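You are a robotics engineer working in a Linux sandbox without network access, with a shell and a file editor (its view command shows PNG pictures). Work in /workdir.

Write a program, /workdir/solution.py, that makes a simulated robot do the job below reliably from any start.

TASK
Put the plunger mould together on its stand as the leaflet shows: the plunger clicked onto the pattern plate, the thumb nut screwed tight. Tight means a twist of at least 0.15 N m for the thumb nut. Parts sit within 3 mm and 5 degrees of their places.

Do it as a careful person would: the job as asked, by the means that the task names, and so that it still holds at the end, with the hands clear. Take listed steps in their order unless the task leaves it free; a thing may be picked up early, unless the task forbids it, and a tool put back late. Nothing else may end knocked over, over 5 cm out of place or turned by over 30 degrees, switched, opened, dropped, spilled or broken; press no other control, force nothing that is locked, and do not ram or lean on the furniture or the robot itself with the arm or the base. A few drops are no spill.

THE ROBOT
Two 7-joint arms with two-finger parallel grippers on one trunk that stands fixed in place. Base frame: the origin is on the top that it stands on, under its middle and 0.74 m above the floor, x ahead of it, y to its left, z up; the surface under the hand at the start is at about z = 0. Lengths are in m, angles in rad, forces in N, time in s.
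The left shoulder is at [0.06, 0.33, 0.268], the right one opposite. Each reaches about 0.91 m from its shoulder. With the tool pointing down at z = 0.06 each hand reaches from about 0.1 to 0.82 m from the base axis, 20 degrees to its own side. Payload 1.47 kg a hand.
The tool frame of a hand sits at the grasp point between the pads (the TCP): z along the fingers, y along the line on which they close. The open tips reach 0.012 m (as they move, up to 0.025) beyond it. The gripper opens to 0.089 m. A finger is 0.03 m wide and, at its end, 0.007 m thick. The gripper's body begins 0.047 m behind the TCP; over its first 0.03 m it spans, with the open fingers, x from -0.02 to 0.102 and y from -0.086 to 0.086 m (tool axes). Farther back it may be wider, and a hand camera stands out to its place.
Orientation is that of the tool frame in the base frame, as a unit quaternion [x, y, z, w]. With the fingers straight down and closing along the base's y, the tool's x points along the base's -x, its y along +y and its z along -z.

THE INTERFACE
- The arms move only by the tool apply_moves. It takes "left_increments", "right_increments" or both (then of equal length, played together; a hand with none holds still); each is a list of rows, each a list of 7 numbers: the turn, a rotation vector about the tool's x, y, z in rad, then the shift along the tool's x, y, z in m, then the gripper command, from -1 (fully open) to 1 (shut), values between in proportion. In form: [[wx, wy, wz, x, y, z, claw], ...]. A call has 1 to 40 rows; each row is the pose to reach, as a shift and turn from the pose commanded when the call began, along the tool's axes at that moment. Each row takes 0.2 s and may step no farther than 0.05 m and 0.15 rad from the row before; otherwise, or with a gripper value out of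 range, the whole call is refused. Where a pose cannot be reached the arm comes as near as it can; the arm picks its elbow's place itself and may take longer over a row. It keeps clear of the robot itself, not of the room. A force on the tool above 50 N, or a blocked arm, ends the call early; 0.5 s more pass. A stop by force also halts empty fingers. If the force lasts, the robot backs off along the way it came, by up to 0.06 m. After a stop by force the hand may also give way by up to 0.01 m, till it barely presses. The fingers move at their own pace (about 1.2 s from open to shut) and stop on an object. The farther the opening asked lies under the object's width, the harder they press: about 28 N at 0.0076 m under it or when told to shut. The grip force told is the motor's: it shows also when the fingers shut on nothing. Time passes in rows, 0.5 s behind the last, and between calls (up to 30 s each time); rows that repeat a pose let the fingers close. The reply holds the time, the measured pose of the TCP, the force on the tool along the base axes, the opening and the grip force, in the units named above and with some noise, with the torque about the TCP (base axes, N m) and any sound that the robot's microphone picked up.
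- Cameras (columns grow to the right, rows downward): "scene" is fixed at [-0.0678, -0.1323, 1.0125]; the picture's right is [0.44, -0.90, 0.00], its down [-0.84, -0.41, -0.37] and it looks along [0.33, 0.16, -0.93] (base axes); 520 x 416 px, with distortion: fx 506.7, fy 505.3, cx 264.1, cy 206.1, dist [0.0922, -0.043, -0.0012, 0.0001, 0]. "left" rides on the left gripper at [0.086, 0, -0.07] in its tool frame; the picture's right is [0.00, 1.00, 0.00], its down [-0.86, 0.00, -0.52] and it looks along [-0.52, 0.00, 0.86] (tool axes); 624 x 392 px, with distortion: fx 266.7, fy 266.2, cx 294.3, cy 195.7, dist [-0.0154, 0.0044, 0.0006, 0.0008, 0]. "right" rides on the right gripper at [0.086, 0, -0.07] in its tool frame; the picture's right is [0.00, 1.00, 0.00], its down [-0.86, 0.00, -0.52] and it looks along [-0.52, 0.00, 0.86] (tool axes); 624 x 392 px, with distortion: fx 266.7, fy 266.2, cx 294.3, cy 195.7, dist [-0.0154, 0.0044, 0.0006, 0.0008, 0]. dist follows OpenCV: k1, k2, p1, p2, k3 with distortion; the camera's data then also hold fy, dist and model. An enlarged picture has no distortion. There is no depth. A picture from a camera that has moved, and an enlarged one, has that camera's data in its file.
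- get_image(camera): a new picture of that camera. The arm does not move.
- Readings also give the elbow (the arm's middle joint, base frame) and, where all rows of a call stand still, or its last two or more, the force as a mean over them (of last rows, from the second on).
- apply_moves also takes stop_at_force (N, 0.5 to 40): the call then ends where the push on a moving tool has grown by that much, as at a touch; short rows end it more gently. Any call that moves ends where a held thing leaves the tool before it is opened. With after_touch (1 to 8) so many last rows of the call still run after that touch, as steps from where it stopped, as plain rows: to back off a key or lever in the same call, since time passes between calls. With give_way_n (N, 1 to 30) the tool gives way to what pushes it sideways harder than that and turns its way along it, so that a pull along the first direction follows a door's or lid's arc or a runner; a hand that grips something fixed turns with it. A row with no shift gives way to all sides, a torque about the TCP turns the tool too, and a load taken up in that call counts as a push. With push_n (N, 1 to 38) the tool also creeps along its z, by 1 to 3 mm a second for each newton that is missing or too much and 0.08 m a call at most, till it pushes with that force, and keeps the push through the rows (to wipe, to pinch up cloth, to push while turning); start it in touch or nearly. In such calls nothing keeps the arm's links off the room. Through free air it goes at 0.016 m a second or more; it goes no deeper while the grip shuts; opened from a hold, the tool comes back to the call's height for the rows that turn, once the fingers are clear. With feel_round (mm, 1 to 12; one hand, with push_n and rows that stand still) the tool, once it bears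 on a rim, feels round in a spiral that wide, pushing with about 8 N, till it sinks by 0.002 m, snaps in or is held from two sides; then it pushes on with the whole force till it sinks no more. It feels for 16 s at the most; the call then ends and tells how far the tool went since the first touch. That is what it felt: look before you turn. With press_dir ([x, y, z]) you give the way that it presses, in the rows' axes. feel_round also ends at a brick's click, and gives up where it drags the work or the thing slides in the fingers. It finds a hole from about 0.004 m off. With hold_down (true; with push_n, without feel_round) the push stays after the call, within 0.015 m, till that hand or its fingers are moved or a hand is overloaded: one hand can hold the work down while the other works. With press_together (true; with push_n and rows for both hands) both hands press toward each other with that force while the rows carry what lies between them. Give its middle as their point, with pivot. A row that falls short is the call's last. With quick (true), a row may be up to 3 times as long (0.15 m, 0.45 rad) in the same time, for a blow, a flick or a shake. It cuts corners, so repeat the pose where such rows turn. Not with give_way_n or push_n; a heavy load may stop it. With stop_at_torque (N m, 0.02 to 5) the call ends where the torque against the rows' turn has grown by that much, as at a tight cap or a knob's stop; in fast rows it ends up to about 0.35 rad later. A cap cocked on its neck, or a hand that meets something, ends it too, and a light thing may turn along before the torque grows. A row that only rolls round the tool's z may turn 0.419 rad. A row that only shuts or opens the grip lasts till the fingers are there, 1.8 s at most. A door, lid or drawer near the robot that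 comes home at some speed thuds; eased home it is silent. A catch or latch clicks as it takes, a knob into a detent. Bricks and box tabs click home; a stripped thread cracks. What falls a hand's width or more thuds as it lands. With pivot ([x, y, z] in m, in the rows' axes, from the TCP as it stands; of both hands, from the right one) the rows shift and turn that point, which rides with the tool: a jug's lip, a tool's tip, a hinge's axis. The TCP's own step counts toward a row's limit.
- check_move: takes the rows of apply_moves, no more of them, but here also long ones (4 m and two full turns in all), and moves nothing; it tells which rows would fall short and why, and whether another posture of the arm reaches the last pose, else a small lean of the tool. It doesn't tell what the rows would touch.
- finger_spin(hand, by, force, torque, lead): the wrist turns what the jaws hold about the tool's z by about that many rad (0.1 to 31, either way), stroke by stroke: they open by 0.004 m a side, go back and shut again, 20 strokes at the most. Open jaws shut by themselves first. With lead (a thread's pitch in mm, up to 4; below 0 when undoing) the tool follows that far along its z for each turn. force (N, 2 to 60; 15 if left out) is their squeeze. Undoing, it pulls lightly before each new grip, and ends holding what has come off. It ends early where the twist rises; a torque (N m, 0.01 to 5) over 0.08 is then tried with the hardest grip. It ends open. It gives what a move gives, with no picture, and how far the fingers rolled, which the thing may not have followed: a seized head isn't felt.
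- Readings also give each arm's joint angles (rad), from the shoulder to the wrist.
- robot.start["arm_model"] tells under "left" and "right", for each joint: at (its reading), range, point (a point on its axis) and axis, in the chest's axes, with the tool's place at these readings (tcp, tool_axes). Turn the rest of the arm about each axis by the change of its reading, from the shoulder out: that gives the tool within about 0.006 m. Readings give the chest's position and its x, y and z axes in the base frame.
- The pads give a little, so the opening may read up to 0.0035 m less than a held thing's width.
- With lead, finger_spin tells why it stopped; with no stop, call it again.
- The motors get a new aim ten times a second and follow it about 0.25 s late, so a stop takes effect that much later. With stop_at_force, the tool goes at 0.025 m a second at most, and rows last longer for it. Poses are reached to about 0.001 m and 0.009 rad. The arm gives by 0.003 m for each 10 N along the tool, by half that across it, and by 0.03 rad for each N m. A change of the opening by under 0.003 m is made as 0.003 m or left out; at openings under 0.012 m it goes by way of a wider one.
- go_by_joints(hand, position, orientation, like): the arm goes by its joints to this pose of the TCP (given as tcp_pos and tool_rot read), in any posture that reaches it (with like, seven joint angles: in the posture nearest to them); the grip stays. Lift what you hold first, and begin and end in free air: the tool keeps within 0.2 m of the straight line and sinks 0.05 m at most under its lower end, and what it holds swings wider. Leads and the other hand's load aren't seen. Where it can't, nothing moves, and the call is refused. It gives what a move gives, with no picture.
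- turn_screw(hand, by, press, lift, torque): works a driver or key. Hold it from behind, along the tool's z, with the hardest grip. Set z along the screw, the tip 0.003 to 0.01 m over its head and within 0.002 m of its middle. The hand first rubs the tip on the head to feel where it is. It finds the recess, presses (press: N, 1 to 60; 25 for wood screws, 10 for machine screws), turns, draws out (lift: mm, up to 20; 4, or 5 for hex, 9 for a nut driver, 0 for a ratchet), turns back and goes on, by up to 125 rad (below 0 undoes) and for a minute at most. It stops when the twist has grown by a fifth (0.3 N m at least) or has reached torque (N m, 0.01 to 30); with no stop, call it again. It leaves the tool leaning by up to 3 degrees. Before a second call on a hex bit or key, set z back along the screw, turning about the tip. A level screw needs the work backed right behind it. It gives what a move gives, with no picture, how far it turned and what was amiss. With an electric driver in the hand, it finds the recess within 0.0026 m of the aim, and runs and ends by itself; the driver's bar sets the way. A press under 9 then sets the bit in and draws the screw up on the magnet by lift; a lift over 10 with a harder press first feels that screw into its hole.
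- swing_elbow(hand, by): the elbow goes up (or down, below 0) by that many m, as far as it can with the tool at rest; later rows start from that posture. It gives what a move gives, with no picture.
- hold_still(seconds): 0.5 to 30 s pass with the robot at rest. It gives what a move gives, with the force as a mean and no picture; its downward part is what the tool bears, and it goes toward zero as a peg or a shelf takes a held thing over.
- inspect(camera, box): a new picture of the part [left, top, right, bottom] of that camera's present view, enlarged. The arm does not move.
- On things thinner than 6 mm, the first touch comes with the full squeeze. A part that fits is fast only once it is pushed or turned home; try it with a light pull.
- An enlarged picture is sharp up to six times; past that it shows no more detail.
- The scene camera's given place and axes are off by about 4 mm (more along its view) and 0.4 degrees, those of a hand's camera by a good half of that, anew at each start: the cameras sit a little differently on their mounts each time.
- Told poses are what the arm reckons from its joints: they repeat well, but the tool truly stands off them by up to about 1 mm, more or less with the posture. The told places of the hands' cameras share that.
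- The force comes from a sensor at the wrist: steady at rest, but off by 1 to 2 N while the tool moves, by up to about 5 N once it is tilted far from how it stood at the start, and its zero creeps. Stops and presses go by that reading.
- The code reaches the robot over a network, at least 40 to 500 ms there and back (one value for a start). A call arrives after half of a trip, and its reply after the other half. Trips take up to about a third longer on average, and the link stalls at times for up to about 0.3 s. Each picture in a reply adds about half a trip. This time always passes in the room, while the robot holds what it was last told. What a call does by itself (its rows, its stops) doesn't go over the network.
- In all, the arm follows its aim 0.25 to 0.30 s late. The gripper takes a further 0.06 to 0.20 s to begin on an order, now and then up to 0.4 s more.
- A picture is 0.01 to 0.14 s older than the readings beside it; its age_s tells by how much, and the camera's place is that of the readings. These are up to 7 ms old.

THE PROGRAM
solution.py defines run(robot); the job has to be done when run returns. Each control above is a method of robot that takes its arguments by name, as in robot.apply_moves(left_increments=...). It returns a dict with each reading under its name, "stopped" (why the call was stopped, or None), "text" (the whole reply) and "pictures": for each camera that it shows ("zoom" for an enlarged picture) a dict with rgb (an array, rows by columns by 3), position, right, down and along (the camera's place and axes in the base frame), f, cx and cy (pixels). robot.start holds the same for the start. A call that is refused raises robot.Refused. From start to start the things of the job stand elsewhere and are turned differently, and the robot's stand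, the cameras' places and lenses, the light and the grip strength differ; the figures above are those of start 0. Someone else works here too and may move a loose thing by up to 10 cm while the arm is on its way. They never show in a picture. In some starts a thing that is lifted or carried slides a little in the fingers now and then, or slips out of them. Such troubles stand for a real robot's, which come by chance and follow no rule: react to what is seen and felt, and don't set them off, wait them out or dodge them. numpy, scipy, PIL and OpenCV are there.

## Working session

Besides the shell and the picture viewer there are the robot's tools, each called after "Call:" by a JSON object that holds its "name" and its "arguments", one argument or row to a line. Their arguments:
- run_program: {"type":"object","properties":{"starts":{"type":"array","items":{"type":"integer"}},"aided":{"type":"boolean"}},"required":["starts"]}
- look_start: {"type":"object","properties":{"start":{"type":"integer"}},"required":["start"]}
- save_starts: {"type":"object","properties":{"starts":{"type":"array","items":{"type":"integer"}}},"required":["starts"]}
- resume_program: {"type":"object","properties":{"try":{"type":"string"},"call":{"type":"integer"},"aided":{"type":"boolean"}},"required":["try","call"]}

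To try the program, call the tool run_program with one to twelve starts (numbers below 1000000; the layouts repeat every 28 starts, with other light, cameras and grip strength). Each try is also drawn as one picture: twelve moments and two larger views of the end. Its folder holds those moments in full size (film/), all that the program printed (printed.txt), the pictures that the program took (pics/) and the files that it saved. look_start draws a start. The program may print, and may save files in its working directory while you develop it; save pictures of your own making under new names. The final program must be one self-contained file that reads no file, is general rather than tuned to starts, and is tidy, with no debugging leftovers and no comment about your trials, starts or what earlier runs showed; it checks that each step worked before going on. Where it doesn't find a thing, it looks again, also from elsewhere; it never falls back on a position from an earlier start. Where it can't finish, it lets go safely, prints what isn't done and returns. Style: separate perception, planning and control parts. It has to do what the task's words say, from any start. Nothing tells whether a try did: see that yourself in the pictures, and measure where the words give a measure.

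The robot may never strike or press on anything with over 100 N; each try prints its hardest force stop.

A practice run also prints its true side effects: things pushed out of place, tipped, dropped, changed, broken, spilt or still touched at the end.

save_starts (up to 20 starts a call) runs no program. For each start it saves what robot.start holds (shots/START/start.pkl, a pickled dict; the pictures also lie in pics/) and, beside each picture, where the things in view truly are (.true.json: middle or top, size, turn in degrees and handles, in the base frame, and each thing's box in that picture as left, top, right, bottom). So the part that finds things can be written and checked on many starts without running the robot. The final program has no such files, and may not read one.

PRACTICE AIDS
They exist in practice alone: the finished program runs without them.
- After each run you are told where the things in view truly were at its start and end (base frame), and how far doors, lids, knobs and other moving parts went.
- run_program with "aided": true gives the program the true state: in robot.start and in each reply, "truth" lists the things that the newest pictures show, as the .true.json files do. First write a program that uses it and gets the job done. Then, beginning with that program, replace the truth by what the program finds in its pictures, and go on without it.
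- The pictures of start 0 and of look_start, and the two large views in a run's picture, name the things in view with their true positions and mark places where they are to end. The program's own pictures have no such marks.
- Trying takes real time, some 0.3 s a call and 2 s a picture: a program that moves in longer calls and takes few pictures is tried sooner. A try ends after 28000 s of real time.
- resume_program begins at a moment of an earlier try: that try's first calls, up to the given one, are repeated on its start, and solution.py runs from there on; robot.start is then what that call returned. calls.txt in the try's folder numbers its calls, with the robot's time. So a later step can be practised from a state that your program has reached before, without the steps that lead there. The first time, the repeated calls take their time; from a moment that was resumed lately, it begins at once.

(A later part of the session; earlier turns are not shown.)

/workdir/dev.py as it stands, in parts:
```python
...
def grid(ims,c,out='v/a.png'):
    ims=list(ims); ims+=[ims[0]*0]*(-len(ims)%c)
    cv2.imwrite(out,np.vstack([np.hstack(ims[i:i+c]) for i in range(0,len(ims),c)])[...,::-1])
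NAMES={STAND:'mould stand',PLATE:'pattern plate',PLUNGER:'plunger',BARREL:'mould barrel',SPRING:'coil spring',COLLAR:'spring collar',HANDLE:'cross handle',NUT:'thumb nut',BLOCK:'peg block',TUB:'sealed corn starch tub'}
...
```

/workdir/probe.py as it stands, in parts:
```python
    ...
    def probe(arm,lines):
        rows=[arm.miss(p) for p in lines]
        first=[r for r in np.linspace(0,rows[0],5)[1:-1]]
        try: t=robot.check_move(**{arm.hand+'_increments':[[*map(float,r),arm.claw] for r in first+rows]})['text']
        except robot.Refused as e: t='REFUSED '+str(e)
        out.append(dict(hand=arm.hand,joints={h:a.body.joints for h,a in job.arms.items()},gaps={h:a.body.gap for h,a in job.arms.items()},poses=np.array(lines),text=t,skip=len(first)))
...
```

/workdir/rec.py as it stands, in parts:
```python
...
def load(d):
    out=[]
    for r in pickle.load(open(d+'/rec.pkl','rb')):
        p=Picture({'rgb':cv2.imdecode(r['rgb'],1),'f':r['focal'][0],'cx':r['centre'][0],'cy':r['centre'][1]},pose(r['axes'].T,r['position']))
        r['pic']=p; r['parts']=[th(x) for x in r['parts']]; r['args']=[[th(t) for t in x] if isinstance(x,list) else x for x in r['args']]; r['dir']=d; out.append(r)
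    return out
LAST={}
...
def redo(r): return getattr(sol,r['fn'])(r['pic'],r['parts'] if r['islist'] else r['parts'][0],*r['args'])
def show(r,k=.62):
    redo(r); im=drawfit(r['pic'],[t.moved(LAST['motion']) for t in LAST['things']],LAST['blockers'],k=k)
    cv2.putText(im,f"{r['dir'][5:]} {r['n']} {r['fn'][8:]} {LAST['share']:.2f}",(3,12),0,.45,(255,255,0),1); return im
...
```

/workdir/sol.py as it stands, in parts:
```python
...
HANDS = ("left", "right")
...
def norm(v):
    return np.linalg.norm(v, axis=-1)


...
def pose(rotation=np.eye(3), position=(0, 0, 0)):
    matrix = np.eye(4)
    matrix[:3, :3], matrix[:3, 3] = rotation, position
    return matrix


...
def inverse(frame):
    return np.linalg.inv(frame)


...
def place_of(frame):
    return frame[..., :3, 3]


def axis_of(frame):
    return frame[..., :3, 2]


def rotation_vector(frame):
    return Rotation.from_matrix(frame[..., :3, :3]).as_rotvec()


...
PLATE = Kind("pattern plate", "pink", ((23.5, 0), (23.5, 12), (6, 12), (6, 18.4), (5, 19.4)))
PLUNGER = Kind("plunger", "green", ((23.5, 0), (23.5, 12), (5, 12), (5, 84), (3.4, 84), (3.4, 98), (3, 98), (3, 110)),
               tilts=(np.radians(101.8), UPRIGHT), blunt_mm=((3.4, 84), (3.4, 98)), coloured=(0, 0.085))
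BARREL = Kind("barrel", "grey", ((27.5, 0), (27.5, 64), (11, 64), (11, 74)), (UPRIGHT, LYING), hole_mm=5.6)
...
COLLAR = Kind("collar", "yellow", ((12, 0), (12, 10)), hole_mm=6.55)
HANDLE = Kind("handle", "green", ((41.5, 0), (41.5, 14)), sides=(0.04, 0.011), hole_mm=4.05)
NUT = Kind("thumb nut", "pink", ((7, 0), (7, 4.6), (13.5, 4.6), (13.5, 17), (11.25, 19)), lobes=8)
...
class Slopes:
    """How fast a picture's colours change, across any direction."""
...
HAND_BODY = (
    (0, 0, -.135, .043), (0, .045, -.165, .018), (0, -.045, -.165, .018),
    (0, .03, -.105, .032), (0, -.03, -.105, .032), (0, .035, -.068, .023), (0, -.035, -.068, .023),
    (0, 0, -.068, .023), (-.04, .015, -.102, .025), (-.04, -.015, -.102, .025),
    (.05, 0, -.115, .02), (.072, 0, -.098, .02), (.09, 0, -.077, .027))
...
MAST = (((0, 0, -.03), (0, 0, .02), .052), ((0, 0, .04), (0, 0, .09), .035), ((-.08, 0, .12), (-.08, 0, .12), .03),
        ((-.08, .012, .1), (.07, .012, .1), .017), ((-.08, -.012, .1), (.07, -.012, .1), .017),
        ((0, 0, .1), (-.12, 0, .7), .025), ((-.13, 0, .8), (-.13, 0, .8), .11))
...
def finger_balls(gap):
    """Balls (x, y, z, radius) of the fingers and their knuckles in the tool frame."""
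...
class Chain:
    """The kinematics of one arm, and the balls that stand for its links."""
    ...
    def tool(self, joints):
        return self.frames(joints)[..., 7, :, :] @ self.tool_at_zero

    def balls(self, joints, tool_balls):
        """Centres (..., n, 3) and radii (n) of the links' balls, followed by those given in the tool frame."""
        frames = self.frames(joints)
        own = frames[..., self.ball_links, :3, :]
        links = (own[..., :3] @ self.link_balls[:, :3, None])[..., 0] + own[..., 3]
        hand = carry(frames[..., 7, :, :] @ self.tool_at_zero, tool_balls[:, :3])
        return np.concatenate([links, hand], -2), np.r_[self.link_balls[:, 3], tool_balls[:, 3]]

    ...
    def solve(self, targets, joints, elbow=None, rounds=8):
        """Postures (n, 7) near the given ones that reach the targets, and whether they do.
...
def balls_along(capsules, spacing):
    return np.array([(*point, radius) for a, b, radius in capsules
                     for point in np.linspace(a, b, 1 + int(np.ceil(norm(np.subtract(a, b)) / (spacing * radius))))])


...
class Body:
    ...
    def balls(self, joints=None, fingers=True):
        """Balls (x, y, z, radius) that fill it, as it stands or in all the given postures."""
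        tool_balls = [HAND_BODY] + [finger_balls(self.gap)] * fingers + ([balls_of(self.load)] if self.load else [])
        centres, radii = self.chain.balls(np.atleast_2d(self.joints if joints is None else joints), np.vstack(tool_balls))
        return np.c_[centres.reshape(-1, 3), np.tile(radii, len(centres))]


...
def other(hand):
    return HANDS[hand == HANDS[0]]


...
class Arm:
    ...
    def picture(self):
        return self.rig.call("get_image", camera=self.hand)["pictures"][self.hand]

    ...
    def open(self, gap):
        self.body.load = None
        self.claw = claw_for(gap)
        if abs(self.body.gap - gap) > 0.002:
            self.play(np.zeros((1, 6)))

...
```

```bash
cd /workdir && export OMP_NUM_THREADS=1 OPENBLAS_NUM_THREADS=1 && cat > t_probe.py <<'E'
from dev import *
import re
st,out=pickle.load(open('runs/020_start0/probe.pkl','rb'))
C={h:Chain(st,h) for h in HANDS}
rows=[]
for o in out:
    m=re.search(r'\(row (\d+): ([^;]*); short by ([\d.]+) m',o['text'])
    h=o['hand']; c=C[h]
    k=int(m.group(1))-1-o['skip'] if m else len(o['poses']); why=m.group(2) if m else 'none'
    if k<1: continue
    q=o['joints'][h][None]; T0=c.tool(q[0]); d=inverse(T0)@o['poses'][0]
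    for s in np.linspace(0,1,12)[1:]: q,ok=c.solve((T0@pose(Rotation.from_rotvec(rotation_vector(d)*s).as_matrix(),place_of(d)*s))[None],q)
    for p in o['poses'][:k]: q,ok=c.solve(p[None],q)
    if not ok[0]: continue
    tb=np.vstack([HAND_BODY,finger_balls(o['gaps'][h])]); ce,ra=c.balls(q[0],tb)
    links=np.r_[c.ball_links,np.full(len(HAND_BODY),7),np.full(len(tb)-len(HAND_BODY),8)]
    oc=C[other(h)]; oce,ora=oc.balls(o['joints'][other(h)],np.vstack([HAND_BODY,finger_balls(o['gaps'][other(h)])]))
    def g(B,sel=links>=2,lab=None):
        D=norm(ce[sel,None]-B[:,:3])-ra[sel,None]-B[:,3]; i,j=np.unravel_index(D.argmin(),D.shape)
        return D.min(),int(np.nonzero(sel)[0][i]),int(links[sel][i]),ce[sel][i],j
    own=np.c_[ce,ra][links<=1]
    G={'mast':g(balls_along(MAST,.3)),'other':g(np.c_[oce,ora]),'own':g(own,links>=5),'ocol':g(balls_along([(oc.foot-Z*.1,oc.foot+.3*Z,0.001)],5))}
    rows.append((o['name'],why,G,links,k,len(c.ball_links)))
if __name__=='__main__':
  for name,key in (('otherfoot','ocol'),('mast','mast'),('ownfoot','own'),('hand','other')):
    print('==',name)
    for why in sorted({r[1] for r in rows if r[0]==name}):
        R=sorted([r for r in rows if r[0]==name and r[1]==why],key=lambda r:r[2][key][0])
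        print(why[-22:],len(R),' '.join(f"{r[2][key][0]*1000:.0f}({r[2][key][2]}{'.'+str(r[2][key][1]-r[5]) if r[2][key][2]==7 else ''},z{r[2][key][3][2]*100:.0f}{',o'+str(links[r[2][key][4]]) if key=='other' else ''})" for r in R[:60]))
E
python t_probe.py
```

```text
== otherfoot
uld meet the other arm 55 54(7.12,z10) 54(7.12,z10) 57(7.12,z10) 61(8,z24) 62(7.12,z10) 62(7.12,z10) 62(7.12,z14) 64(7.9,z29) 65(7.12,z14) 68(7.12,z10) 68(7.12,z16) 69(7.8,z16) 71(6,z26) 71(7.12,z24) 71(8,z19) 72(7.8,z29) 72(7.8,z16) 73(8,z2) 74(7.4,z17) 77(7.12,z27) 78(7.9,z12) 79(7.12,z27) 82(7.1,z34) 83(7.9,z16) 83(7.8,z13) 84(8,z19) 85(7.8,z13) 85(6,z38) 87(7.3,z13) 89(6,z38) 90(7.3,z13) 90(7.8,z13) 91(7.8,z13) 92(7.9,z16) 98(7.12,z20) 100(7.3,z13) 101(7.3,z17) 102(7.1,z17) 103(8,z24) 103(7.12,z10) 103(7.9,z13) 108(7.12,z26) 109(7.12,z29) 110(8,z11) 111(8,z8) 111(7.4,z13) 111(7.9,z29) 114(7.1,z16) 116(8,z11) 117(8,z8) 118(7.1,z34) 118(7.12,z27) 122(6,z30) 128(8,z19) 139(7.9,z29)
 meet the robot's body 19 46(7.12,z16) 57(7.8,z16) 58(7.12,z10) 61(7.12,z10) 61(7.12,z14) 63(7.9,z13) 64(7.9,z11) 66(7.12,z10) 69(7.12,z14) 70(8,z12) 72(7.12,z15) 73(7.9,z12) 76(7.12,z10) 80(7.1,z18) 85(8,z2) 85(8,z3) 86(7.4,z13) 90(8,z8) 91(7.4,z13)
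== mast
(1 is at the shoulder) 1 -23(7.3,z11)
(1 is at the shoulder) 1 2(7.12,z14)
none 8 -24(7.9,z29) -22(7.8,z29) -18(8,z24) -15(7.11,z29) -12(8,z24) -12(8,z24) -1(8,z17) 4(8,z18)
uld meet the other arm 1 107(7.12,z7)
 meet the robot's body 71 -42(7.12,z10) -39(7.12,z10) -38(7.12,z10) -37(7.6,z10) -34(7.6,z10) -34(7.8,z10) -33(7.5,z9) -33(7.5,z9) -32(7.6,z9) -32(7.6,z9) -32(7.12,z28) -32(7.5,z9) -32(7.5,z9) -31(7.5,z9) -31(7.5,z9) -30(7.5,z9) -30(7.3,z12) -30(7.5,z9) -29(7.6,z9) -28(7.6,z9) -27(7.7,z9) -26(7.6,z9) -26(8,z9) -26(7.6,z9) -26(8,z11) -25(8,z10) -25(8,z9) -25(7.12,z27) -25(7.9,z12) -24(7.12,z25) -24(7.12,z10) -24(7.12,z27) -23(7.6,z9) -23(7.10,z26) -23(8,z9) -23(7.3,z12) -23(7.9,z25) -23(8,z9) -23(8,z10) -22(8,z9) -22(7.12,z10) -22(7.5,z10) -21(7.12,z27) -20(8,z9) -20(8,z9) -19(7.12,z10) -19(7.12,z12) -18(7.12,z10) -18(8,z9) -18(7.3,z10) -18(7.7,z9) -18(7.12,z14) -16(7.5,z9) -15(7.4,z9) -15(7.8,z13) -14(6,z39) -14(7.12,z11) -14(7.9,z13) -13(8,z11) -12(7.6,z9)
== ownfoot
(1 is at the shoulder) 6 -4(5,z33) -3(5,z33) 0(6,z31) 7(6,z31) 8(6,z31) 8(6,z31)
(1 is at the shoulder) 1 31(6,z33)
(1 is at the shoulder) 18 -8(5,z29) -4(6,z24) 9(5,z28) 9(5,z30) 10(6,z28) 12(6,z27) 12(6,z27) 12(6,z27) 13(6,z27) 13(6,z27) 13(6,z27) 14(6,z27) 16(6,z27) 16(6,z27) 17(6,z22) 23(6,z27) 28(6,z24) 38(6,z28)
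 meet the robot's body 38 -44(5,z18) -43(5,z17) -2(5,z20) 8(7.12,z14) 9(7.8,z29) 9(6,z27) 11(7.12,z24) 11(7.12,z15) 11(7.3,z28) 12(7.9,z29) 12(8,z24) 12(6,z27) 12(6,z27) 12(6,z27) 12(6,z27) 12(7.9,z29) 12(7.9,z30) 13(5,z29) 14(7.12,z27) 14(7.8,z29) 15(8,z24) 15(6,z27) 15(7.12,z27) 16(7.12,z12) 16(7.9,z30) 16(7.8,z30) 16(6,z27) 17(7.9,z30) 19(7.9,z17) 23(8,z23) 25(8,z25) 29(8,z3) 29(8,z13) 30(8,z3) 31(7.12,z10) 32(8,z25) 36(8,z9) 38(6,z29)
== hand
(1 is at the shoulder) 2 53(7.12,z30,o8) 129(7.12,z32,o8)
(1 is at the shoulder) 6 -7(8,z26,o8) 45(8,z30,o8) 46(8,z31,o8) 57(8,z35,o7) 66(8,z34,o7) 134(8,z35,o8)
none 16 -24(8,z26,o8) -23(7.9,z31,o7) -18(8,z26,o8) -17(8,z26,o8) -13(8,z25,o8) -12(8,z27,o8) -11(8,z26,o8) -10(8,z25,o8) -10(8,z26,o8) -7(8,z26,o8) 9(8,z28,o8) 25(8,z36,o7) 30(8,z31,o7) 31(8,z31,o8) 34(8,z33,o7) 37(8,z31,o8)
uld meet the other arm 26 -43(7.8,z34,o7) -39(7.9,z37,o7) -33(8,z35,o7) -32(8,z36,o7) -30(7.4,z36,o7) -30(7.4,z37,o7) -28(7.3,z41,o7) -28(7.5,z41,o7) -25(7.5,z36,o7) -24(7.9,z43,o7) -21(7.0,z36,o7) -19(8,z41,o7) -19(7.9,z43,o7) -16(7.6,z42,o7) -14(7.5,z40,o7) -12(8,z36,o7) -7(8,z38,o7) -6(7.6,z33,o7) -4(7.12,z44,o7) -4(7.9,z43,o6) -4(8,z32,o7) -2(8,z35,o7) -1(8,z35,o7) 1(8,z34,o7) 5(7.9,z39,o7) 61(6,z51,o6)
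 meet the robot's body 22 -31(7.5,z35,o7) -16(7.9,z42,o7) -16(7.9,z40,o7) -9(8,z33,o7) 56(8,z37,o7) 62(7.12,z33,o8) 64(7.4,z33,o7) 71(7.8,z34,o8) 82(8,z35,o7) 90(7.3,z35,o7) 97(7.12,z39,o7) 100(7.12,z36,o8) 104(8,z34,o8) 115(8,z32,o7) 123(8,z31,o8) 129(7.12,z34,o8) 151(8,z32,o8) 155(8,z33,o8) 163(8,z30,o8) 166(8,z33,o8) 174(8,z33,o8) 185(8,z31,o8)
```

```bash
cd /workdir && for d in 007 008 009 010 011; do echo "== $d"; grep -n "push_n" runs/${d}_start0/solution.py | cut -c1-200 | tail -5; done; tail -30 runs/011_start0/printed.txt | cut -c1-170
```

```text
== 007
99:    a.go(a.p,hold=10,push_n=12,tag='push12'); a.go(a.p,hold=10,push_n=20,tag='push20');  a.go(a.p,hold=10,push_n=30,tag='push30')
== 008
== 009
== 010
== 011
93:        a.go(a.p,hold=4,push_n=f,tag='push')
94:        turn(4.0,push_n=f,stop_at_torque=.25); tell(robot,'plunger','nut','stand')
   TRUE plunger [0.203, -0.061, 0.115] -69.0 1
   TRUE thumb nut [0.203, -0.06, 0.171] 174.0 1
[351.3] left grip: p=[ 0.2028 -0.0597  0.183 ] F=[-0.1 -0.4  0.3] T=[ 0.05 -0.01  0.01] gap=0.0355 gf=0.1
[354.7] left turn -3.9964264389107456 {}: p=[ 0.2041 -0.0596  0.1818] F=[-1.1  1.  25.8] T=[ 0.2  -0.13 -0.03] gap=0.0347 gf=4.3
    [ 0.468 -0.185  0.73   2.334  0.147  0.932  2.323]
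[357.4] left grip: p=[ 0.2041 -0.0593  0.1827] F=[ 0.1 -0.7 25.4] T=[ 0.29  0.18 -0.02] gap=0.0265 gf=26.6
[359.2] left push: p=[ 0.2042 -0.0594  0.1827] F=[-0.3 -0.6 24.2] T=[0.29 0.14 0.  ] gap=0.0265 gf=27.8
[364.8] left turn 4.0 {'push_n': 25, 'stop_at_torque': 0.25}: p=[ 0.2027 -0.0597  0.1828] F=[-1.9 -0.7 26.1] T=[0.48 0.31 0.1 ] gap=0.0265 gf=27.3
    [ 0.794 -0.145  0.414  2.325  0.077  0.944 -1.611]
   TRUE mould stand [0.205, -0.061, 0.026] -71.0 0
   TRUE plunger [0.203, -0.06, 0.115] -72.0 0
   TRUE thumb nut [0.203, -0.06, 0.171] 154.0 1
[367.0] left grip: p=[ 0.2027 -0.0596  0.1828] F=[-0.2 -0.6  0. ] T=[ 0.09 -0.03  0.02] gap=0.0363 gf=0.0
[370.4] left turn -4.00073329544947 {}: p=[ 0.2042 -0.0599  0.1828] F=[-0.1 -0.6 24.3] T=[ 0.16  0.14 -0.02] gap=0.0289 gf=0.0
    [ 0.452 -0.188  0.744  2.33   0.152  0.937  2.321]
[373.9] left grip: p=[ 0.2046 -0.0596  0.1827] F=[ 0.7 -1.1 27.3] T=[0.3  0.21 0.  ] gap=0.0269 gf=27.3
[375.7] left push: p=[ 0.2045 -0.0595  0.1827] F=[ 1.  -1.3 25.4] T=[0.24 0.17 0.01] gap=0.0269 gf=27.1
[381.4] left turn 4.0 {'push_n': 25, 'stop_at_torque': 0.25}: p=[ 0.2025 -0.059   0.1829] F=[-1.7 -0.9 24.5] T=[0.43 0.29 0.1 ] gap=0.0269 gf=27.2
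    [ 0.789 -0.15   0.419  2.33   0.077  0.939 -1.609]
   TRUE mould stand [0.205, -0.061, 0.026] -71.0 0
   TRUE plunger [0.203, -0.06, 0.115] -75.0 1
   TRUE thumb nut [0.203, -0.059, 0.171] 133.0 1
[383.8] left grip: p=[ 0.2027 -0.0589  0.183 ] F=[ 0.  -0.5  0. ] T=[0.08 0.   0.01] gap=0.0355 gf=0.1
[387.1] left turn -3.9987567031236093 {}: p=[ 0.2041 -0.0591  0.182 ] F=[-0.5  0.4 25.8] T=[ 0.3  -0.08 -0.02] gap=0.0343 gf=5.0
    [ 0.443 -0.194  0.752  2.337  0.155  0.932  2.316]
[389.7] left grip: p=[ 0.2042 -0.0591  0.1827] F=[ 1.3  0.8 26.4] T=[ 0.42  0.2  -0.01] gap=0.0269 gf=27.4
[391.9] left grip: p=[ 0.2042 -0.0591  0.1828] F=[-0.2 -0.6 -0.1] T=[ 0.1  -0.03  0.  ] gap=0.0495 gf=0.1
   TRUE mould stand [0.205, -0.061, 0.026] -71.0 0
   TRUE plunger [0.205, -0.06, 0.115] 132.0 0
   TRUE thumb nut [0.205, -0.06, 0.171] -20.0 0
```

```bash
cd /workdir && sed -n 80,100p runs/011_start0/solution.py | cut -c1-200; grep -E "turn 4|TRUE plunger|TRUE thumb" runs/011_start0/printed.txt | cut -c1-150 | tail -48 | awk '/turn 4/{printf "\n%s ", $0; next} {printf "%s ", $(NF-3) $(NF-1)}'
```

```text
    r=robot.get_image(camera='scene'); T=truth(r)
    for n in T:
        if any(k in n for k in names): print('   TRUE',n,T[n]['centre'],T[n]['yaw'],T[n]['tilt'])
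    return T
def run(robot):
    L,R=H(robot,'left'),H(robot,'right'); a=L; a.claw=1.
    S=np.array([.204,-.0595,0]); R0=a.R.copy()
    def turn(by,step=.3,**kw):
        n=int(np.ceil(abs(by)/step)); rows=[[0,0,by*i/n,0,0,0,a.claw] for i in range(1,n+1)]
        r=robot.apply_moves(left_increments=rows,**kw); a.upd(r); a.p,a.R=a.mp.copy(),a.mR.copy(); a.say(f'turn {by} {kw}',r); print('   ',a.q)
    turn(-2.0)
    a.go(S+[0,0,.19],step=.002,stop_at_force=2,tag='touch'); tell(robot,'plunger','nut')
    for f in (5,10,15,20,25,25,25,25,25,25):
        a.go(a.p,hold=4,push_n=f,tag='push')
        turn(4.0,push_n=f,stop_at_torque=.25); tell(robot,'plunger','nut','stand')
        a.grip(.036); 
        yaw=Rot.from_matrix(R0.T@a.R).as_rotvec()[2]%(2*np.pi); yaw=(yaw+2.5)%(2*np.pi)-2.5
        turn(-2-yaw,step=.41); a.go([S[0],S[1],a.p[2]]); a.grip(0)
    a.grip(.05); a.go(a.p+[0,0,.04]); zoom(robot,'left',S+[0,0,.15],.04); tell(robot,'plunger','nut','stand')
-0.059,-44.0 -0.059,-115.0 
[247.0] left turn 4.0 {'push_n': 5, 'stop_at_torque': 0.25}: p=[ 0.2047 -0.0604  0.1957] F=[-0.2 -0.4  4.1] T=[0.09 0.03 0.02] gap=0.0269 gf=28.1 -0.061,-50.0 -0.061,16.0 
[259.2] left turn 4.0 {'push_n': 10, 'stop_at_torque': 0.25}: p=[ 0.2039 -0.0617  0.1919] F=[-1.6  0.9 11.4] T=[0.12 0.03 0.04] gap=0.0269 gf=27.9 -0.061,-51.0 -0.061,147.0 
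[272.3] left turn 4.0 {'push_n': 15, 'stop_at_torque': 0.25}: p=[ 0.2044 -0.0623  0.1839] F=[-3.   1.4 14.9] T=[0.12 0.13 0.02] gap=0.0261 gf=28.0 -0.062,-52.0 -0.062,-82.0 
[287.1] left turn 4.0 {'push_n': 20, 'stop_at_torque': 0.25}: p=[ 0.2034 -0.0618  0.1828] F=[-3.9  1.3 20.8] T=[0.45 0.39 0.09] gap=0.0269 gf=27.2 -0.061,-54.0 -0.061,-100.0 
[302.0] left turn 4.0 {'push_n': 25, 'stop_at_torque': 0.25}: p=[ 0.2029 -0.0616  0.1827] F=[-4.2  0.1 25. ] T=[0.55 0.43 0.14] gap=0.0265 gf=27.9 -0.062,-56.0 -0.061,-119.0 
[317.8] left turn 4.0 {'push_n': 25, 'stop_at_torque': 0.25}: p=[ 0.2027 -0.0599  0.1827] F=[-3.7  0.3 24.9] T=[0.49 0.48 0.1 ] gap=0.0265 gf=27.0 -0.06,-58.0 -0.06,-139.0 
[333.5] left turn 4.0 {'push_n': 25, 'stop_at_torque': 0.25}: p=[ 0.2029 -0.0595  0.1828] F=[-2.5 -0.4 26.3] T=[0.48 0.35 0.14] gap=0.0269 gf=26.9 -0.06,-63.0 -0.06,-163.0 
[349.1] left turn 4.0 {'push_n': 25, 'stop_at_torque': 0.25}: p=[ 0.2028 -0.0598  0.183 ] F=[-1.5 -0.7 24.5] T=[0.35 0.27 0.11] gap=0.0269 gf=27.3 -0.061,-69.0 -0.06,174.0 
[364.8] left turn 4.0 {'push_n': 25, 'stop_at_torque': 0.25}: p=[ 0.2027 -0.0597  0.1828] F=[-1.9 -0.7 26.1] T=[0.48 0.31 0.1 ] gap=0.0265 gf=27.3 -0.06,-72.0 -0.06,154.0 
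[381.4] left turn 4.0 {'push_n': 25, 'stop_at_torque': 0.25}: p=[ 0.2025 -0.059   0.1829] F=[-1.7 -0.9 24.5] T=[0.43 0.29 0.1 ] gap=0.0269 gf=27.2 -0.06,-75.0 -0.059,133.0 -0.06,132.0 -0.06,-20.0 
```

```bash
cd /workdir && grep -l finger_spin runs/*/solution.py; grep -n finger_spin runs/*/solution.py | cut -c1-220; grep -h -A3 -i "spin" runs/0{07,08,09,10,11}_start0/printed.txt | cut -c1-330 | head -30
```

```text
runs/009_start0/solution.py
runs/009_start0/solution.py:98:        r=robot.finger_spin(hand='right',by=12,force=15,torque=.2,lead=1.0); a.upd(r); a.say('spin',r); print(a.q)
[263.8] right spin: p=[ 0.2036 -0.0602  0.1964] F=[-0.1  0.1 -0.1] T=[-0.01  0.    0.02] gap=0.0406 gf=0.2 fingers rolled: 12.008 strokes: 5
[ 0.016 -0.929  0.908  2.581  0.695  1.314  3.044]
   TRUE mould stand [0.204, -0.061, 0.026] -71.0 0
   TRUE cross handle [0.221, -0.277, 0.007] -170.0 0
--
[314.6] right spin: p=[ 0.204  -0.0605  0.1957] F=[0.2 0.1 0.1] T=[0.   0.03 0.01] gap=0.0406 gf=0.1 fingers rolled: 12.008 strokes: 5
[ 0.117 -0.831  0.843  2.59   0.602  1.243  2.555]
   TRUE mould stand [0.204, -0.061, 0.026] -71.0 0
   TRUE cross handle [0.221, -0.277, 0.007] -170.0 0
--
[364.8] right spin: p=[ 0.204  -0.0599  0.1946] F=[-0.2  0.1  0.2] T=[ 0.   -0.04  0.01] gap=0.0406 gf=0.1 fingers rolled: 12.008 strokes: 5
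[ 0.232 -0.756  0.775  2.604  0.508  1.178  2.087]
   TRUE mould stand [0.204, -0.061, 0.026] -71.0 0
   TRUE cross handle [0.221, -0.277, 0.007] -170.0 0
```

```bash
cd /workdir && for s in 8 10 11; do echo == $s; grep "stop_at_torque" runs/018_start$s/log.txt | sed -E 's/.*T \[([^]]*)\] g ([0-9.]+)(.*)/\1 \3/' | awk '{printf "%s%s ", $3, ($4=="stopped"?"S":"")}'; echo; grep twist runs/018_start$s/log.txt | awk '{printf "%s ", $4}'; echo; done; cat runs/018_start*/log.txt | grep -E "^\[[0-9 ]+\] (resting|held|height|yaw) " | sed -E 's/^\[[0-9 ]+\] //; s/moved \[[^]]*\]//; s/ +/ /g' | sort -s -k1,2 | awk '{k=$1" "$2; if(k!=p){printf "\n%s:",k; p=k}; $1="";$2=""; gsub(/plate|nut|shank|share|tilt|true/,""); gsub(/ +/," "); printf "%s;", $0}' | cut -c1-700
```

```text
== 8
2. 2. 3. 2. 1. 2. 2. 2. 2. 2. 3. 2. 3. 2. 3. 2. 2. 1. 2. 0. 2. 2. 3. -5.S -5.S -9.S 
-0.03 0.02 0.02 0.02 0.03 0.03 0.0 0.05 0.05 0.05 0.05 0.05 0.05 0.05 0.05 0.04 0.05 0.05 0.05 0.05 0.05 0.05 0.06 0.05 0.05 0.06 0.06 0.06 0.05 0.06 0.05 0.05 0.06 0.06 0.07 0.06 0.06 0.06 0.06 0.06 0.06 0.06 0.07 0.06 0.06 0.06 0.07 0.06 0.07 0.07 0.07 0.07 0.07 0.08 0.07 0.07 0.07 0.06 0.07 0.07 -0.030000000000000002 0.06 0.07 0.07 0.07 0.07 0.07 0.06 0.07 0.08 0.08 0.08 0.08 0.08 0.08 0.09000000000000001 0.09000000000000001 0.09000000000000001 0.09000000000000001 0.09000000000000001 0.09000000000000001 0.09000000000000001 0.08 0.09000000000000001 0.1 0.09000000000000001 0.09000000000000001 0.1 0.1 0.09000000000000001 0.09000000000000001 0.09000000000000001 0.1 0.1 0.11 0.09000000000000001 0.1 0.1 0.1 0.1 0.1 0.1 0.11 0.11 0.11 0.1 0.11 0.27 
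== 10
5. 5. 6. 6. 6. 4. 7. 5. 6. 6. 6. 4. 5. 6. 4. 5. 5. 4. 4. 5. 5. 5. 5. -4.S -4.S -9.S 
-0.04 0.039999999999999994 0.030000000000000002 0.030000000000000002 0.030000000000000002 0.030000000000000002 0.030000000000000002 0.039999999999999994 0.039999999999999994 0.030000000000000002 0.030000000000000002 0.039999999999999994 0.05 0.039999999999999994 0.05 0.039999999999999994 0.05 0.06 0.05 0.05 0.039999999999999994 0.05 0.05 0.039999999999999994 0.05 -0.02 0.05 0.039999999999999994 0.06 0.039999999999999994 0.05 0.05 0.06 0.039999999999999994 0.05 0.039999999999999994 0.039999999999999994 0.030000000000000002 0.039999999999999994 0.039999999999999994 0.05 0.039999999999999994 0.05 0.05 0.05 0.039999999999999994 0.05 0.039999999999999994 0.05 0.05 0.05 0.06 0.06 0.05 0.05 0.039999999999999994 0.06 0.06 0.06 0.05 0.06999999999999999 0.06 0.06 0.06 0.08 0.06999999999999999 0.06999999999999999 0.08 0.06999999999999999 0.06999999999999999 0.06999999999999999 0.06999999999999999 0.06999999999999999 0.06999999999999999 0.06999999999999999 0.06999999999999999 0.06999999999999999 0.08 0.06 0.08 -0.04 0.08 0.06999999999999999 0.06999999999999999 0.06 0.06 0.06999999999999999 0.06999999999999999 0.06999999999999999 0.08 0.06999999999999999 0.06999999999999999 0.09 0.08 0.06999999999999999 0.08 0.08 0.06999999999999999 0.09 0.09999999999999999 0.08 0.08 0.09 0.08 0.09 0.09999999999999999 0.09 0.09 0.09999999999999999 0.09999999999999999 0.09 0.11 0.09 0.09999999999999999 0.23 0.27999999999999997 
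== 11
5. 6. 6. 6. 7. 6. 7. 7. 7. 7. 6. 6. 6. 7. 6. 6. 7. 6. 6. 6. 6. 6. 8. -4.S -4.S -13.S 
-0.060000000000000005 0.0 0.0 0.0 0.0 0.009999999999999995 0.0 0.0 0.009999999999999995 0.009999999999999995 0.009999999999999995 0.009999999999999995 0.020000000000000004 0.020000000000000004 0.03 0.020000000000000004 0.03 0.03 0.020000000000000004 0.020000000000000004 0.020000000000000004 0.020000000000000004 0.020000000000000004 0.020000000000000004 0.03 0.03 0.020000000000000004 0.020000000000000004 0.0 0.05 0.06 0.06 0.07 0.06 0.06 0.06 0.06 0.06 0.05 0.07 0.07 0.07 0.08 0.07 0.07 0.07 0.07 0.07 0.08 0.08 0.07 0.08 0.08 0.08 0.07 0.08 0.07 0.07 0.07 0.03 0.08 0.08 0.07 0.08 0.09 0.09 0.09 0.09 0.09 0.09 0.09 0.1 0.12 0.09 0.09 0.1 0.1 0.1 0.1 0.1 0.11 0.1 0.1 0.09 -0.05 0.06 0.06 0.07 0.06 0.06 0.19 0.2 0.26 

height barrel: 0.89 0.0 err [ 0. -0.4 0.2] 0; 0.90 0.1 err [-0.1 0.6 -0. ] 0; 0.85 0.2 err [-1.4 0.6 -0.3] 0; 0.92 0.1 err [-1.2 -0.1 0.2] 0; 0.95 0.2 err [-1.1 -0. -0.5] 0; 0.96 0.1 err [ 0.6 -0.9 -0.4] 0;
height collar: 0.96 0.3 err [-0.6 1.1 -1.8] 0; 0.98 0.5 err [-0.7 0.3 -1.4] 0; 0.93 0.9 err [-1.3 0.8 -2.4] 0; 0.97 0.8 err [-1.1 -0.2 -1.1] 0; 0.95 0.2 err [ 1.6 -0.4 -1.8] 0;
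height handle: 0.97 1.1 err [-0.7 0.9 -3.5] 1 yawerr -0; 0.97 0.9 err [-0.6 1.4 -3.1] 1 yawerr -1; 0.96 0.5 err [-0.4 -1.5 -3.4] 0 yawerr 0; 0.96 0.7 err [-0.5 -1.4 -3.6] 0 yawerr -0;
height pattern: 0.99 0.2 err [-0.3 -0.1 -1.3] 0; 0.98 0.4 err [-0.1 -0.6 -1.5] 0; 0.97 0.3 err [-0. -1.3 -1.8] 0; 0.98 0.1 err [-0.3 0.8 -2.1] 0; 0.94 0.5 err [-1.3 0.1 -1.7] 0; 0.97 0.1 err [-0.3 0.5 -1. ] 0; 0.97 0.0 err [ 0.4 0.1 -1.4] 0;
height plunger: 0.87 0.7 err [-1.1 0.2 -2.9] 0; 0.88 0.6 err [-0.5 0.3 -2.9] 0; 0.79 0.8 err [-2.5 0.9 -4.5] 0; 0.78 0.8 err [-1.3 -0. -2.9] 0; 0.85 0.6 err [-0.5 -0.7 -2.5] 0; 0.86 0.7 err [-1. 0.9 -3.3] 0;
height spring: 0.49 NONE; 0.55 0.5 err [ 4.4 -0.2 6.4] 0; 0.50 0.8 err [ 1.4 -1.9 2. ] 0; 0.49 NONE; 0.56 1.0 err [-2.5 3.1 5.3] 0;
height thumb: 0.66 0.7 err [ 1.2 -2.2 2.4] 0; 0.76 0.4 err [-3.1 -1.4 5. ] 0; 0.83 1.0 err [-0.1 -1.9 2.9] 0; 0.43 NONE; 0.69 1.6 err [-1.9 -0.7 2.4] 0; 0.77 1.3 err [2.1 0. 4.1] 0;
held barrel: 0.96 0.5 err [-0.5 0.2 -0.7] 1; 0.98 0.1 err [-0.2 0.4 -0.6] 0; 0.88 0.8 err [-0.7 0.3 -1.6] 1; 0.91 0.3 err [-0.2 0.1 -0.6] 0; 0.96 0.0 err [-0.5 -0.2 -1. ] 0; 0.95 0.4 err [ 0.3 -0.3 -1.4] 0;
held collar: 0.98 0.5 err [-0.2 1.2 -0.7] 0; 0.99 0.2 err [-0.2 0. -0.7] 0; 0.99 0.6 err [-1.3 0.9 -2.7] 0; 0.98 0.7 err [-1.1 -0.1 -1.2] 0; 1.00 0.1 err [ 1.5 -0.9 -1. ] 0;
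held handle: 0.95 0.7 err [-1.2 -1.3 -2.2] 0 yawerr 1; 0.98 0.6 err [-1.7 0.1 -2.7] 0 yawerr 0; 0.92 0.9 err [ 1.7 -1. -2.7] 0 yawerr -0; 0.94 0.7 err [ 1.5 -1. -3.2] 0 yawerr -0;
held pattern: 0.90 0.6 err [-1. -1.1 -1.3] 0; 0.85 0.7 err [ 0.4 -1.3 -1.5] 0; 0.77 0.6 err [-1. -1.1 -1. ] 0; 0.90 0.3 err [-0.2 0.4 -2.4] 0; 0.82 0.8 err [-1.1 -0.4 -1.4] 0; 0.94 0.6 err [-0.8 0.1 -1.6] 0; 0.96 0.5 err [-0.7 0.3 -1.8] 0;
held plunger: 0.93 1.4 err [-3.8 4. -2.7] 0; 0.83 3.6 err [0. 2.3 0.8] 3; 0.77 1.5 err [-0.4 1.3 -1.7] 0; 0.90 0.3 err [-5.1 0.8 -1.9] 0; 0.89 1.6 err [-3. 0.2 -3.6] 0; 0.92 0.6 err [-4.6 1.6 -1.4] 0; 0.87 2.6 err [-4.5 0.5 -4.8] 0; 0.80 0.9 err [-3.8 0.3 -1.2] 1; 0.89 2.7 err [-3.8 -0.9 -4.4] 0; 0.95 1.3 err [-1.8 -3. -2. ] 0; 0.89 1.5 err [-0.5 -1.7 -2.6] 0; 0.93 1.9 err [-2.8 1.4 -3.9] 0;
held spring: 0.33 NONE; 0.39 NONE; 0.30 NONE; 0.39 NONE; 0.29 NONE;
held thumb: 0.62 0.6 err [ 0.3 -0.1 0.2] 1; 0.75 0.2 err [1.6 0.4 1.3] 0; 0.74 0.8 err [-1.3 0.5 1.1] 0; 0.73 1.0 err [ 0.4 0.3 -0.3] 0; 0.62 0.3 err [-0.4 0.2 -0.3] 0;
resting barrel: 0.95 0.1 err [ 1. 0.3 -0.5] 0; 0.96 0.1 err [-0.1 0.8 -0.4] 0; 0.88 0.3 err [-1.4 0.6 -0.4] 0; 0.90 0.2 err [ 0.2 -0.4 -0.3] 0; 0.94 0.2 err [ 0.7 0.4 -0.9] 0; 0.94 0.1 err [-0.3 -0.1 -0.6] 0;
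resting collar: 0.97 0.0 err [ 0.4 0.2 -0.9] 0; 1.00 0.1 err [-0.5 -0.1 -0.4] 0; 0.98 0.1 err [-0.8 0.9 -1.2] 0; 0.99 0.1 err [-0.2 -0.2 -0.2] 0; 0.94 0.1 err [-0.2 0.6 -0.8] 0;
resting handle: 0.93 0.1 err [ 0.4 0.2 -1.9] 0 yawerr 0; 0.96 0.1 err [-0.7 0.5 -1.8] 0 yawerr -0; 0.90 0.1 err [-0.4 -0.1 -1.5] 0 yawerr -0; 0.96 0.1 err [-0.6 -0.2 -1.8] 0 yawerr -0;
resting pattern: 0.98 0.0 err [-0.1 -1.1 -0.8] 0; 0.83 0.1 err [ 0.4 -0. -1. ] 0; 0.84 0.0 err [-0.8 -0.1 -1.1] 0; 0.96 0.0 err [-0. 0.9 -1.5] 0; 0.83 0.2 err [-0.9 0.2 -0.3] 0; 0.81 0.1 err [-0.5 0.5 -0.4] 0; 0.81 0.1 err [-0.8 0.3 -0.5] 0; 0.83 0.1 err [-0.1 0.4 -1. ] 0; 0.98 0.0 err [-0.1 0.4 -0.8] 0; 0.96 0.1 err [ 0.1 -0.4 -1.2] 0;
resting plunger: 0.76 101.7 err [-1.1 0.3 -0.7] 102; 0.86 0.0 err [ 0.2 -0.7 -0.8] 0; 0.63 101.9 err [-0.4 0.8 0.2] 102; 0.90 0.1 err [ 0. -0.1 -1. ] 0; 0.79 101.7 err [-1.4 -0.7 -1.1] 102; 0.90 0.1 err [-0.1 -0.1 -1. ] 0; 0.80 101.6 err [ 0. -0.5 -0.1] 102; 0.86 0.2 err [-0.2 1. -1.1] 0; 0.71 101.7 err [ 0.9 -1. -1.3] 102; 0.87 0.1 err [-0.2 -0.6 -1.1] 0; 0.76 101.7 err [ 0.3 0.9 -0.7] 102; 0.92 0.1 err [-0.2 0.7 -1.3] 0; 0.71 101.7 err [ 0.7 -1.9 -2.3] 102; 0.92 0.1 err [ 0.8 0.2 -1. ] 0;
resting spring: 0.68 0.1 err [ 2. -0.5 1.5] 0; 0.55 0.3 err [ 1. -0.7 1. ] 0; 0.68 0.0 err [0.8 4.8 1.2] 0; 0.39 NONE; 0.48 NONE; 0.38 NONE; 0.59 0.2 err [ 2.5 -0.7 1.4] 0; 0.58 0.1 err [-1.3 0.3 0.6] 0;
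resting thumb: 0.56 0.1 err [ 0.5 -0.5 -0.3] 0; 0.62 0.1 err [ 0. -0.9 -0.3] 0; 0.57 0.1 err [-0.5 1.1 0.2] 0; 0.63 0.1 err [ 0.9 -0.2 0.4] 0; 0.55 0.0 err [-0.3 -0.2 0.5] 0;
yaw handle: 0.97 0.1 err [ 0.4 -0.4 -2.2] 1 yawerr -0; 0.85 0.1 err [ 0.5 -0.1 -2.1] 1 yawerr -0; 0.70 0.0 err [ 0.5 -0.5 -1.6] 1 yawerr 0; 0.96 0.1 err [-0.6 0.5 -1.9] 0 yawerr 0;
yaw square: 0.77 0.2 yawerr -2; 0.86 0.1 yawerr -1; 0.77 0.1 yawerr 4; 0.82 0.1 yawerr 5;
```

```bash
cd /workdir && export OMP_NUM_THREADS=1 && python - <<'E'
from rec import *
R=[r for d in ('018_start8','018_start10','018_start11') for r in load('runs/'+d)]
def pick(fn,name,n): return [r for r in R if r['fn']=='measure_'+fn and r['parts'][-1].kind.name==name][:n]
S=pick('resting','thumb nut',1)+pick('held','thumb nut',2)[1:]+pick('height','thumb nut',1)+pick('height','handle',1)+pick('held','plunger',2)[1:]+pick('height','plunger',1)
ims=[]
for r in S:
    im=show(r,1.0); ims.append(cv2.resize(im,(520,400)) if im.shape[:2]!=(400,520) else im); print(im.shape)
grid(ims,3)
E
```

```text
(388, 624, 3)
(388, 624, 3)
(388, 624, 3)
(388, 624, 3)
(388, 624, 3)
(388, 624, 3)
```

View /workdir/v/a.png

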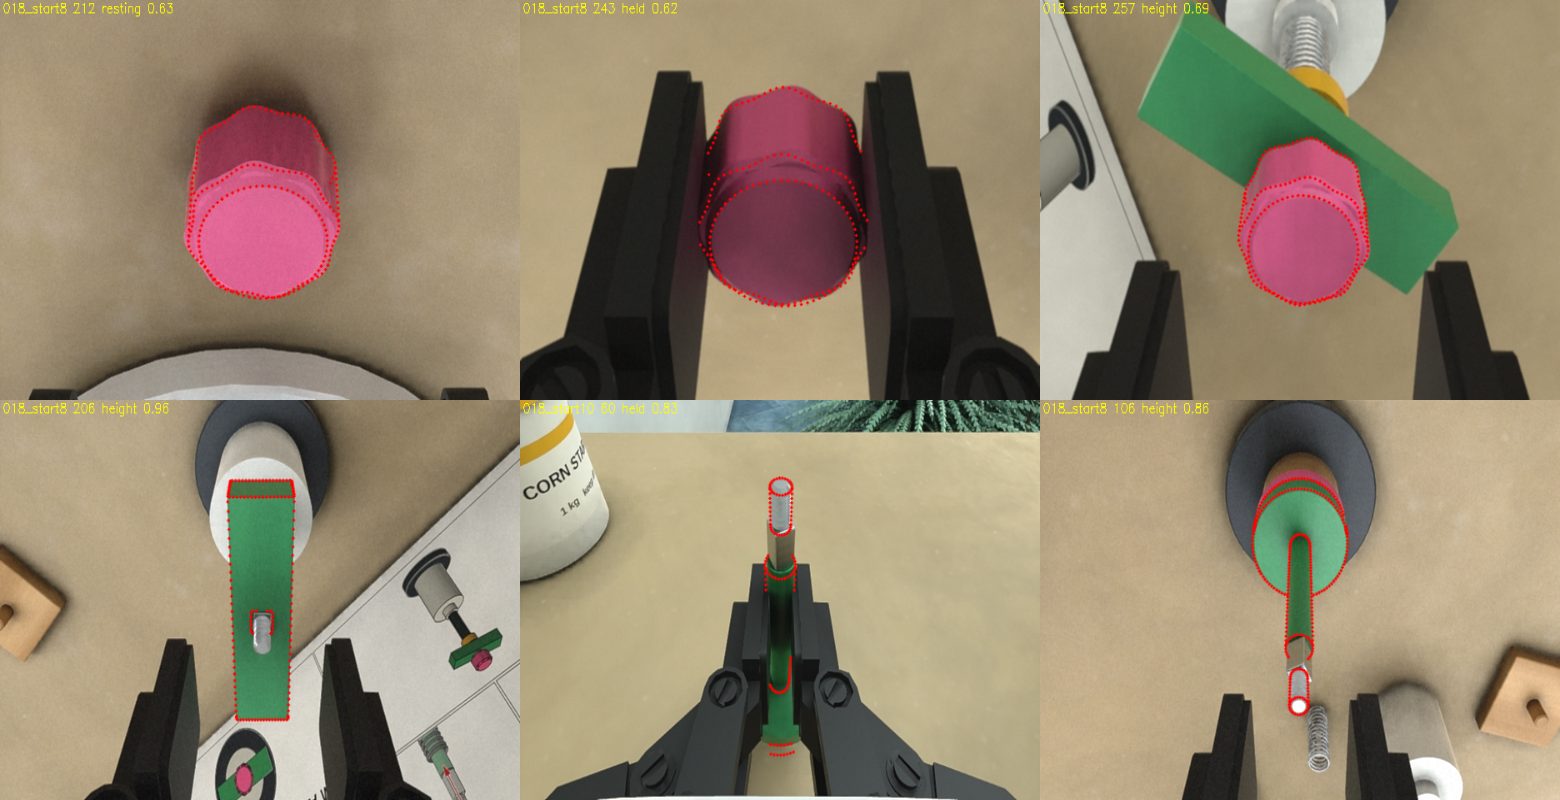

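```bash
cd /workdir && export OMP_NUM_THREADS=1 OPENBLAS_NUM_THREADS=1 && cat > calib.py <<'E'
from rec import *
R=[r for d in sorted(glob.glob('runs/01[78]_start*')) for r in load(d)]
def setk(k,**kw):
    for a,b in kw.items(): object.__setattr__(k,a,b)
M={'handle':(HANDLE,[40,11,14,4.05],lambda p:dict(outline_mm=((41.5,0),(41.5,p[2])),sides=(p[0]/1e3,p[1]/1e3),hole_mm=p[3])),
 'plate':(PLATE,[23.5,12,6,18.4,5,19.4],lambda p:dict(outline_mm=((p[0],0),(p[0],p[1]),(p[2],p[1]),(p[2],p[3]),(p[4],p[5])))),
 'collar':(COLLAR,[12,10,6.55],lambda p:dict(outline_mm=((p[0],0),(p[0],p[1])),hole_mm=p[2])),
 'plunger':(PLUNGER,[23.5,12,5,3,110],lambda p:dict(outline_mm=((p[0],0),(p[0],p[1]),(p[2],p[1]),(p[2],84),(3.4,84),(3.4,98),(p[3],98),(p[3],p[4])))),
 'nut':(NUT,[13.5,4.6,17,11.25,19],lambda p:dict(outline_mm=((7,0),(7,p[1]),(p[0],p[1]),(p[0],p[2]),(p[3],p[4]))))}
for name in sys.argv[1:]:
    k,p,f=M[name]; p=np.array(p,float); H0=k.height
    S=[r for r in R if r['parts'][-1].kind is k and r['fn'][8:] in('resting','held','height') and NAMES[k] in r['truth']]
    S=S[::max(1,len(S)//14)]
    def ev(p,pr=False):
        setk(k,**f(p)); E=[];sh=[]
        for r in S:
            redo(r); t=LAST['things'][-1].moved(LAST['motion']); E.append((place_of(t.frame)+axis_of(t.frame)*H0/2-r['truth'][NAMES[k]]['centre'])*1000); sh.append(LAST['share'])
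        E=np.array(E); c=np.mean(np.log1p((norm(E+[0,0,.4])/2)**2))-3*np.mean(sh)
        if pr: print(name,p,'cost %.2f share %.2f'%(c,np.mean(sh)),'mean',E.mean(0),'rms',np.sqrt((E**2).mean(0)),flush=True)
        return c
    best=ev(p,True)
    for step in (.5,.25,.25):
        for i in range(len(p)):
            for s in (-1,1):
                moved=False
                while True:
                    q=p.copy(); q[i]+=s*step; c=ev(q)
                    if c<best-.004: best,p,moved=c,q,True
                    else: break
                if moved: break
    ev(p,True)
E
(python calib.py handle plate collar > v/c1.txt 2>&1 & python calib.py plunger nut > v/c2.txt 2>&1; wait); cat v/c1.txt v/c2.txt
```

```text
handle [40.   11.   14.    4.05] cost -1.88 share 0.95 mean [-0.283 -0.281 -2.625] rms [0.998 0.954 2.722]
handle [38.75 10.75 14.75  3.55] cost -2.54 share 0.95 mean [ 0.29   0.029 -0.479] rms [0.782 0.487 0.92 ]
plate [23.5 12.   6.  18.4  5.  19.4] cost -2.38 share 0.91 mean [-0.395 -0.169 -1.259] rms [0.625 0.667 1.348]
plate [23.5  11.5   5.75 17.65  5.5  19.4 ] cost -2.62 share 0.93 mean [-0.214 -0.036 -0.602] rms [0.474 0.536 0.727]
collar [12.   10.    6.55] cost -2.50 share 0.97 mean [-0.315  0.278 -1.218] rms [0.917 0.659 1.397]
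collar [12.    9.75  6.55] cost -2.66 share 0.97 mean [-0.206  0.251 -0.673] rms [0.665 0.507 0.958]
plunger [ 23.5  12.    5.    3.  110. ] cost -1.57 share 0.85 mean [-1.448  0.46  -1.949] rms [2.209 1.136 2.371]
plunger [ 23.25  10.75   4.5    3.   108.5 ] cost -2.44 share 0.91 mean [-0.226  0.218 -0.274] rms [0.818 0.678 0.632]
nut [13.5   4.6  17.   11.25 19.  ] cost -1.13 share 0.66 mean [-0.064 -0.431  1.428] rms [1.249 0.979 2.217]
nut [14.    4.85 17.   11.   19.  ] cost -2.50 share 0.87 mean [-0.064 -0.059 -0.535] rms [0.358 0.411 0.607]
```

```bash
cd /workdir && export OMP_NUM_THREADS=1 OPENBLAS_NUM_THREADS=1 && python - <<'E'
import json,glob
f=sorted(glob.glob('shots/0/pics/*scene*.true.json'))[0]
for t in json.load(open(f)): print(t if isinstance(t,str) else {k:t[k] for k in t if k in('name','size')})
E
cat > t_bias.py <<'E'
from rec import *
R=[r for d in sorted(glob.glob('runs/01[78]_start*')) for r in load(d)]
object.__setattr__(NUT,'outline_mm',((7,0),(7,4.85),(14,4.85),(14,17),(11,19)))
def stats():
  for k in (PLATE,PLUNGER,BARREL,COLLAR,HANDLE,NUT):
    S=[r for r in R if r['parts'][-1].kind is k and r['fn'][8:] in('resting','held','height') and NAMES[k] in r['truth']]; S=S[::max(1,len(S)//14)]; E=[];sh=[]
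    for r in S:
        redo(r); t=LAST['things'][-1].moved(LAST['motion']); E.append((t.middle-r['truth'][NAMES[k]]['centre'])*1000); sh.append(LAST['share'])
    E=np.array(E); print(k.name,'share %.2f'%np.mean(sh),'mean',E.mean(0).round(1),'rms',np.sqrt((E**2).mean(0)).round(1),flush=True)
def lin(gamma):
    def init(self,picture,coils=0):
        self.picture=picture
        v=cv2.GaussianBlur(((picture.rgb.astype(np.float32)+3)/255)**gamma,(0,0),.9)
        m=cv2.GaussianBlur(v,(0,0),4)
        g=[s/m/gamma for s in np.gradient(v,axis=(0,1))]
        self.down,self.right=(np.ascontiguousarray(np.dstack([c.mean(-1),c[...,0]-c[...,1],c[...,2]-c[...,1]])) for c in g)
    sol.Slopes.__init__=init
if __name__=='__main__':
    lin(float(sys.argv[1])); stats()
E
(python t_bias.py 1.0 > v/c1.txt 2>&1 & python t_bias.py 2.2 > v/c2.txt 2>&1; wait); cat v/c1.txt v/c2.txt
```

```text
time_s
things
pattern plate share 0.93 mean [-0.4 -0.1 -1.3] rms [0.6 0.7 1.3]
plunger share 0.86 mean [-1.3  0.5 -1.9] rms [2.  1.1 2.2]
barrel share 0.94 mean [-0.3 -0.1 -0.6] rms [0.8 0.6 0.7]
collar share 0.98 mean [-0.2  0.2 -1. ] rms [0.7 0.6 1.1]
handle share 0.98 mean [-0.3 -0.2 -2.3] rms [0.9 0.8 2.3]
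thumb nut share 0.86 mean [-0.1 -0.  -0.6] rms [0.4 0.4 0.7]
pattern plate share 0.94 mean [-0.4 -0.1 -1.3] rms [0.6 0.7 1.3]
plunger share 0.85 mean [-1.1  0.5 -1.8] rms [1.7 1.1 2.1]
barrel share 0.94 mean [-0.3 -0.1 -0.6] rms [0.8 0.6 0.7]
collar share 0.98 mean [-0.2  0.2 -0.8] rms [0.6 0.5 0.9]
handle share 0.98 mean [-0.3 -0.2 -2.1] rms [0.8 0.7 2.2]
thumb nut share 0.86 mean [-0.1  0.  -0.7] rms [0.4 0.4 0.7]
```

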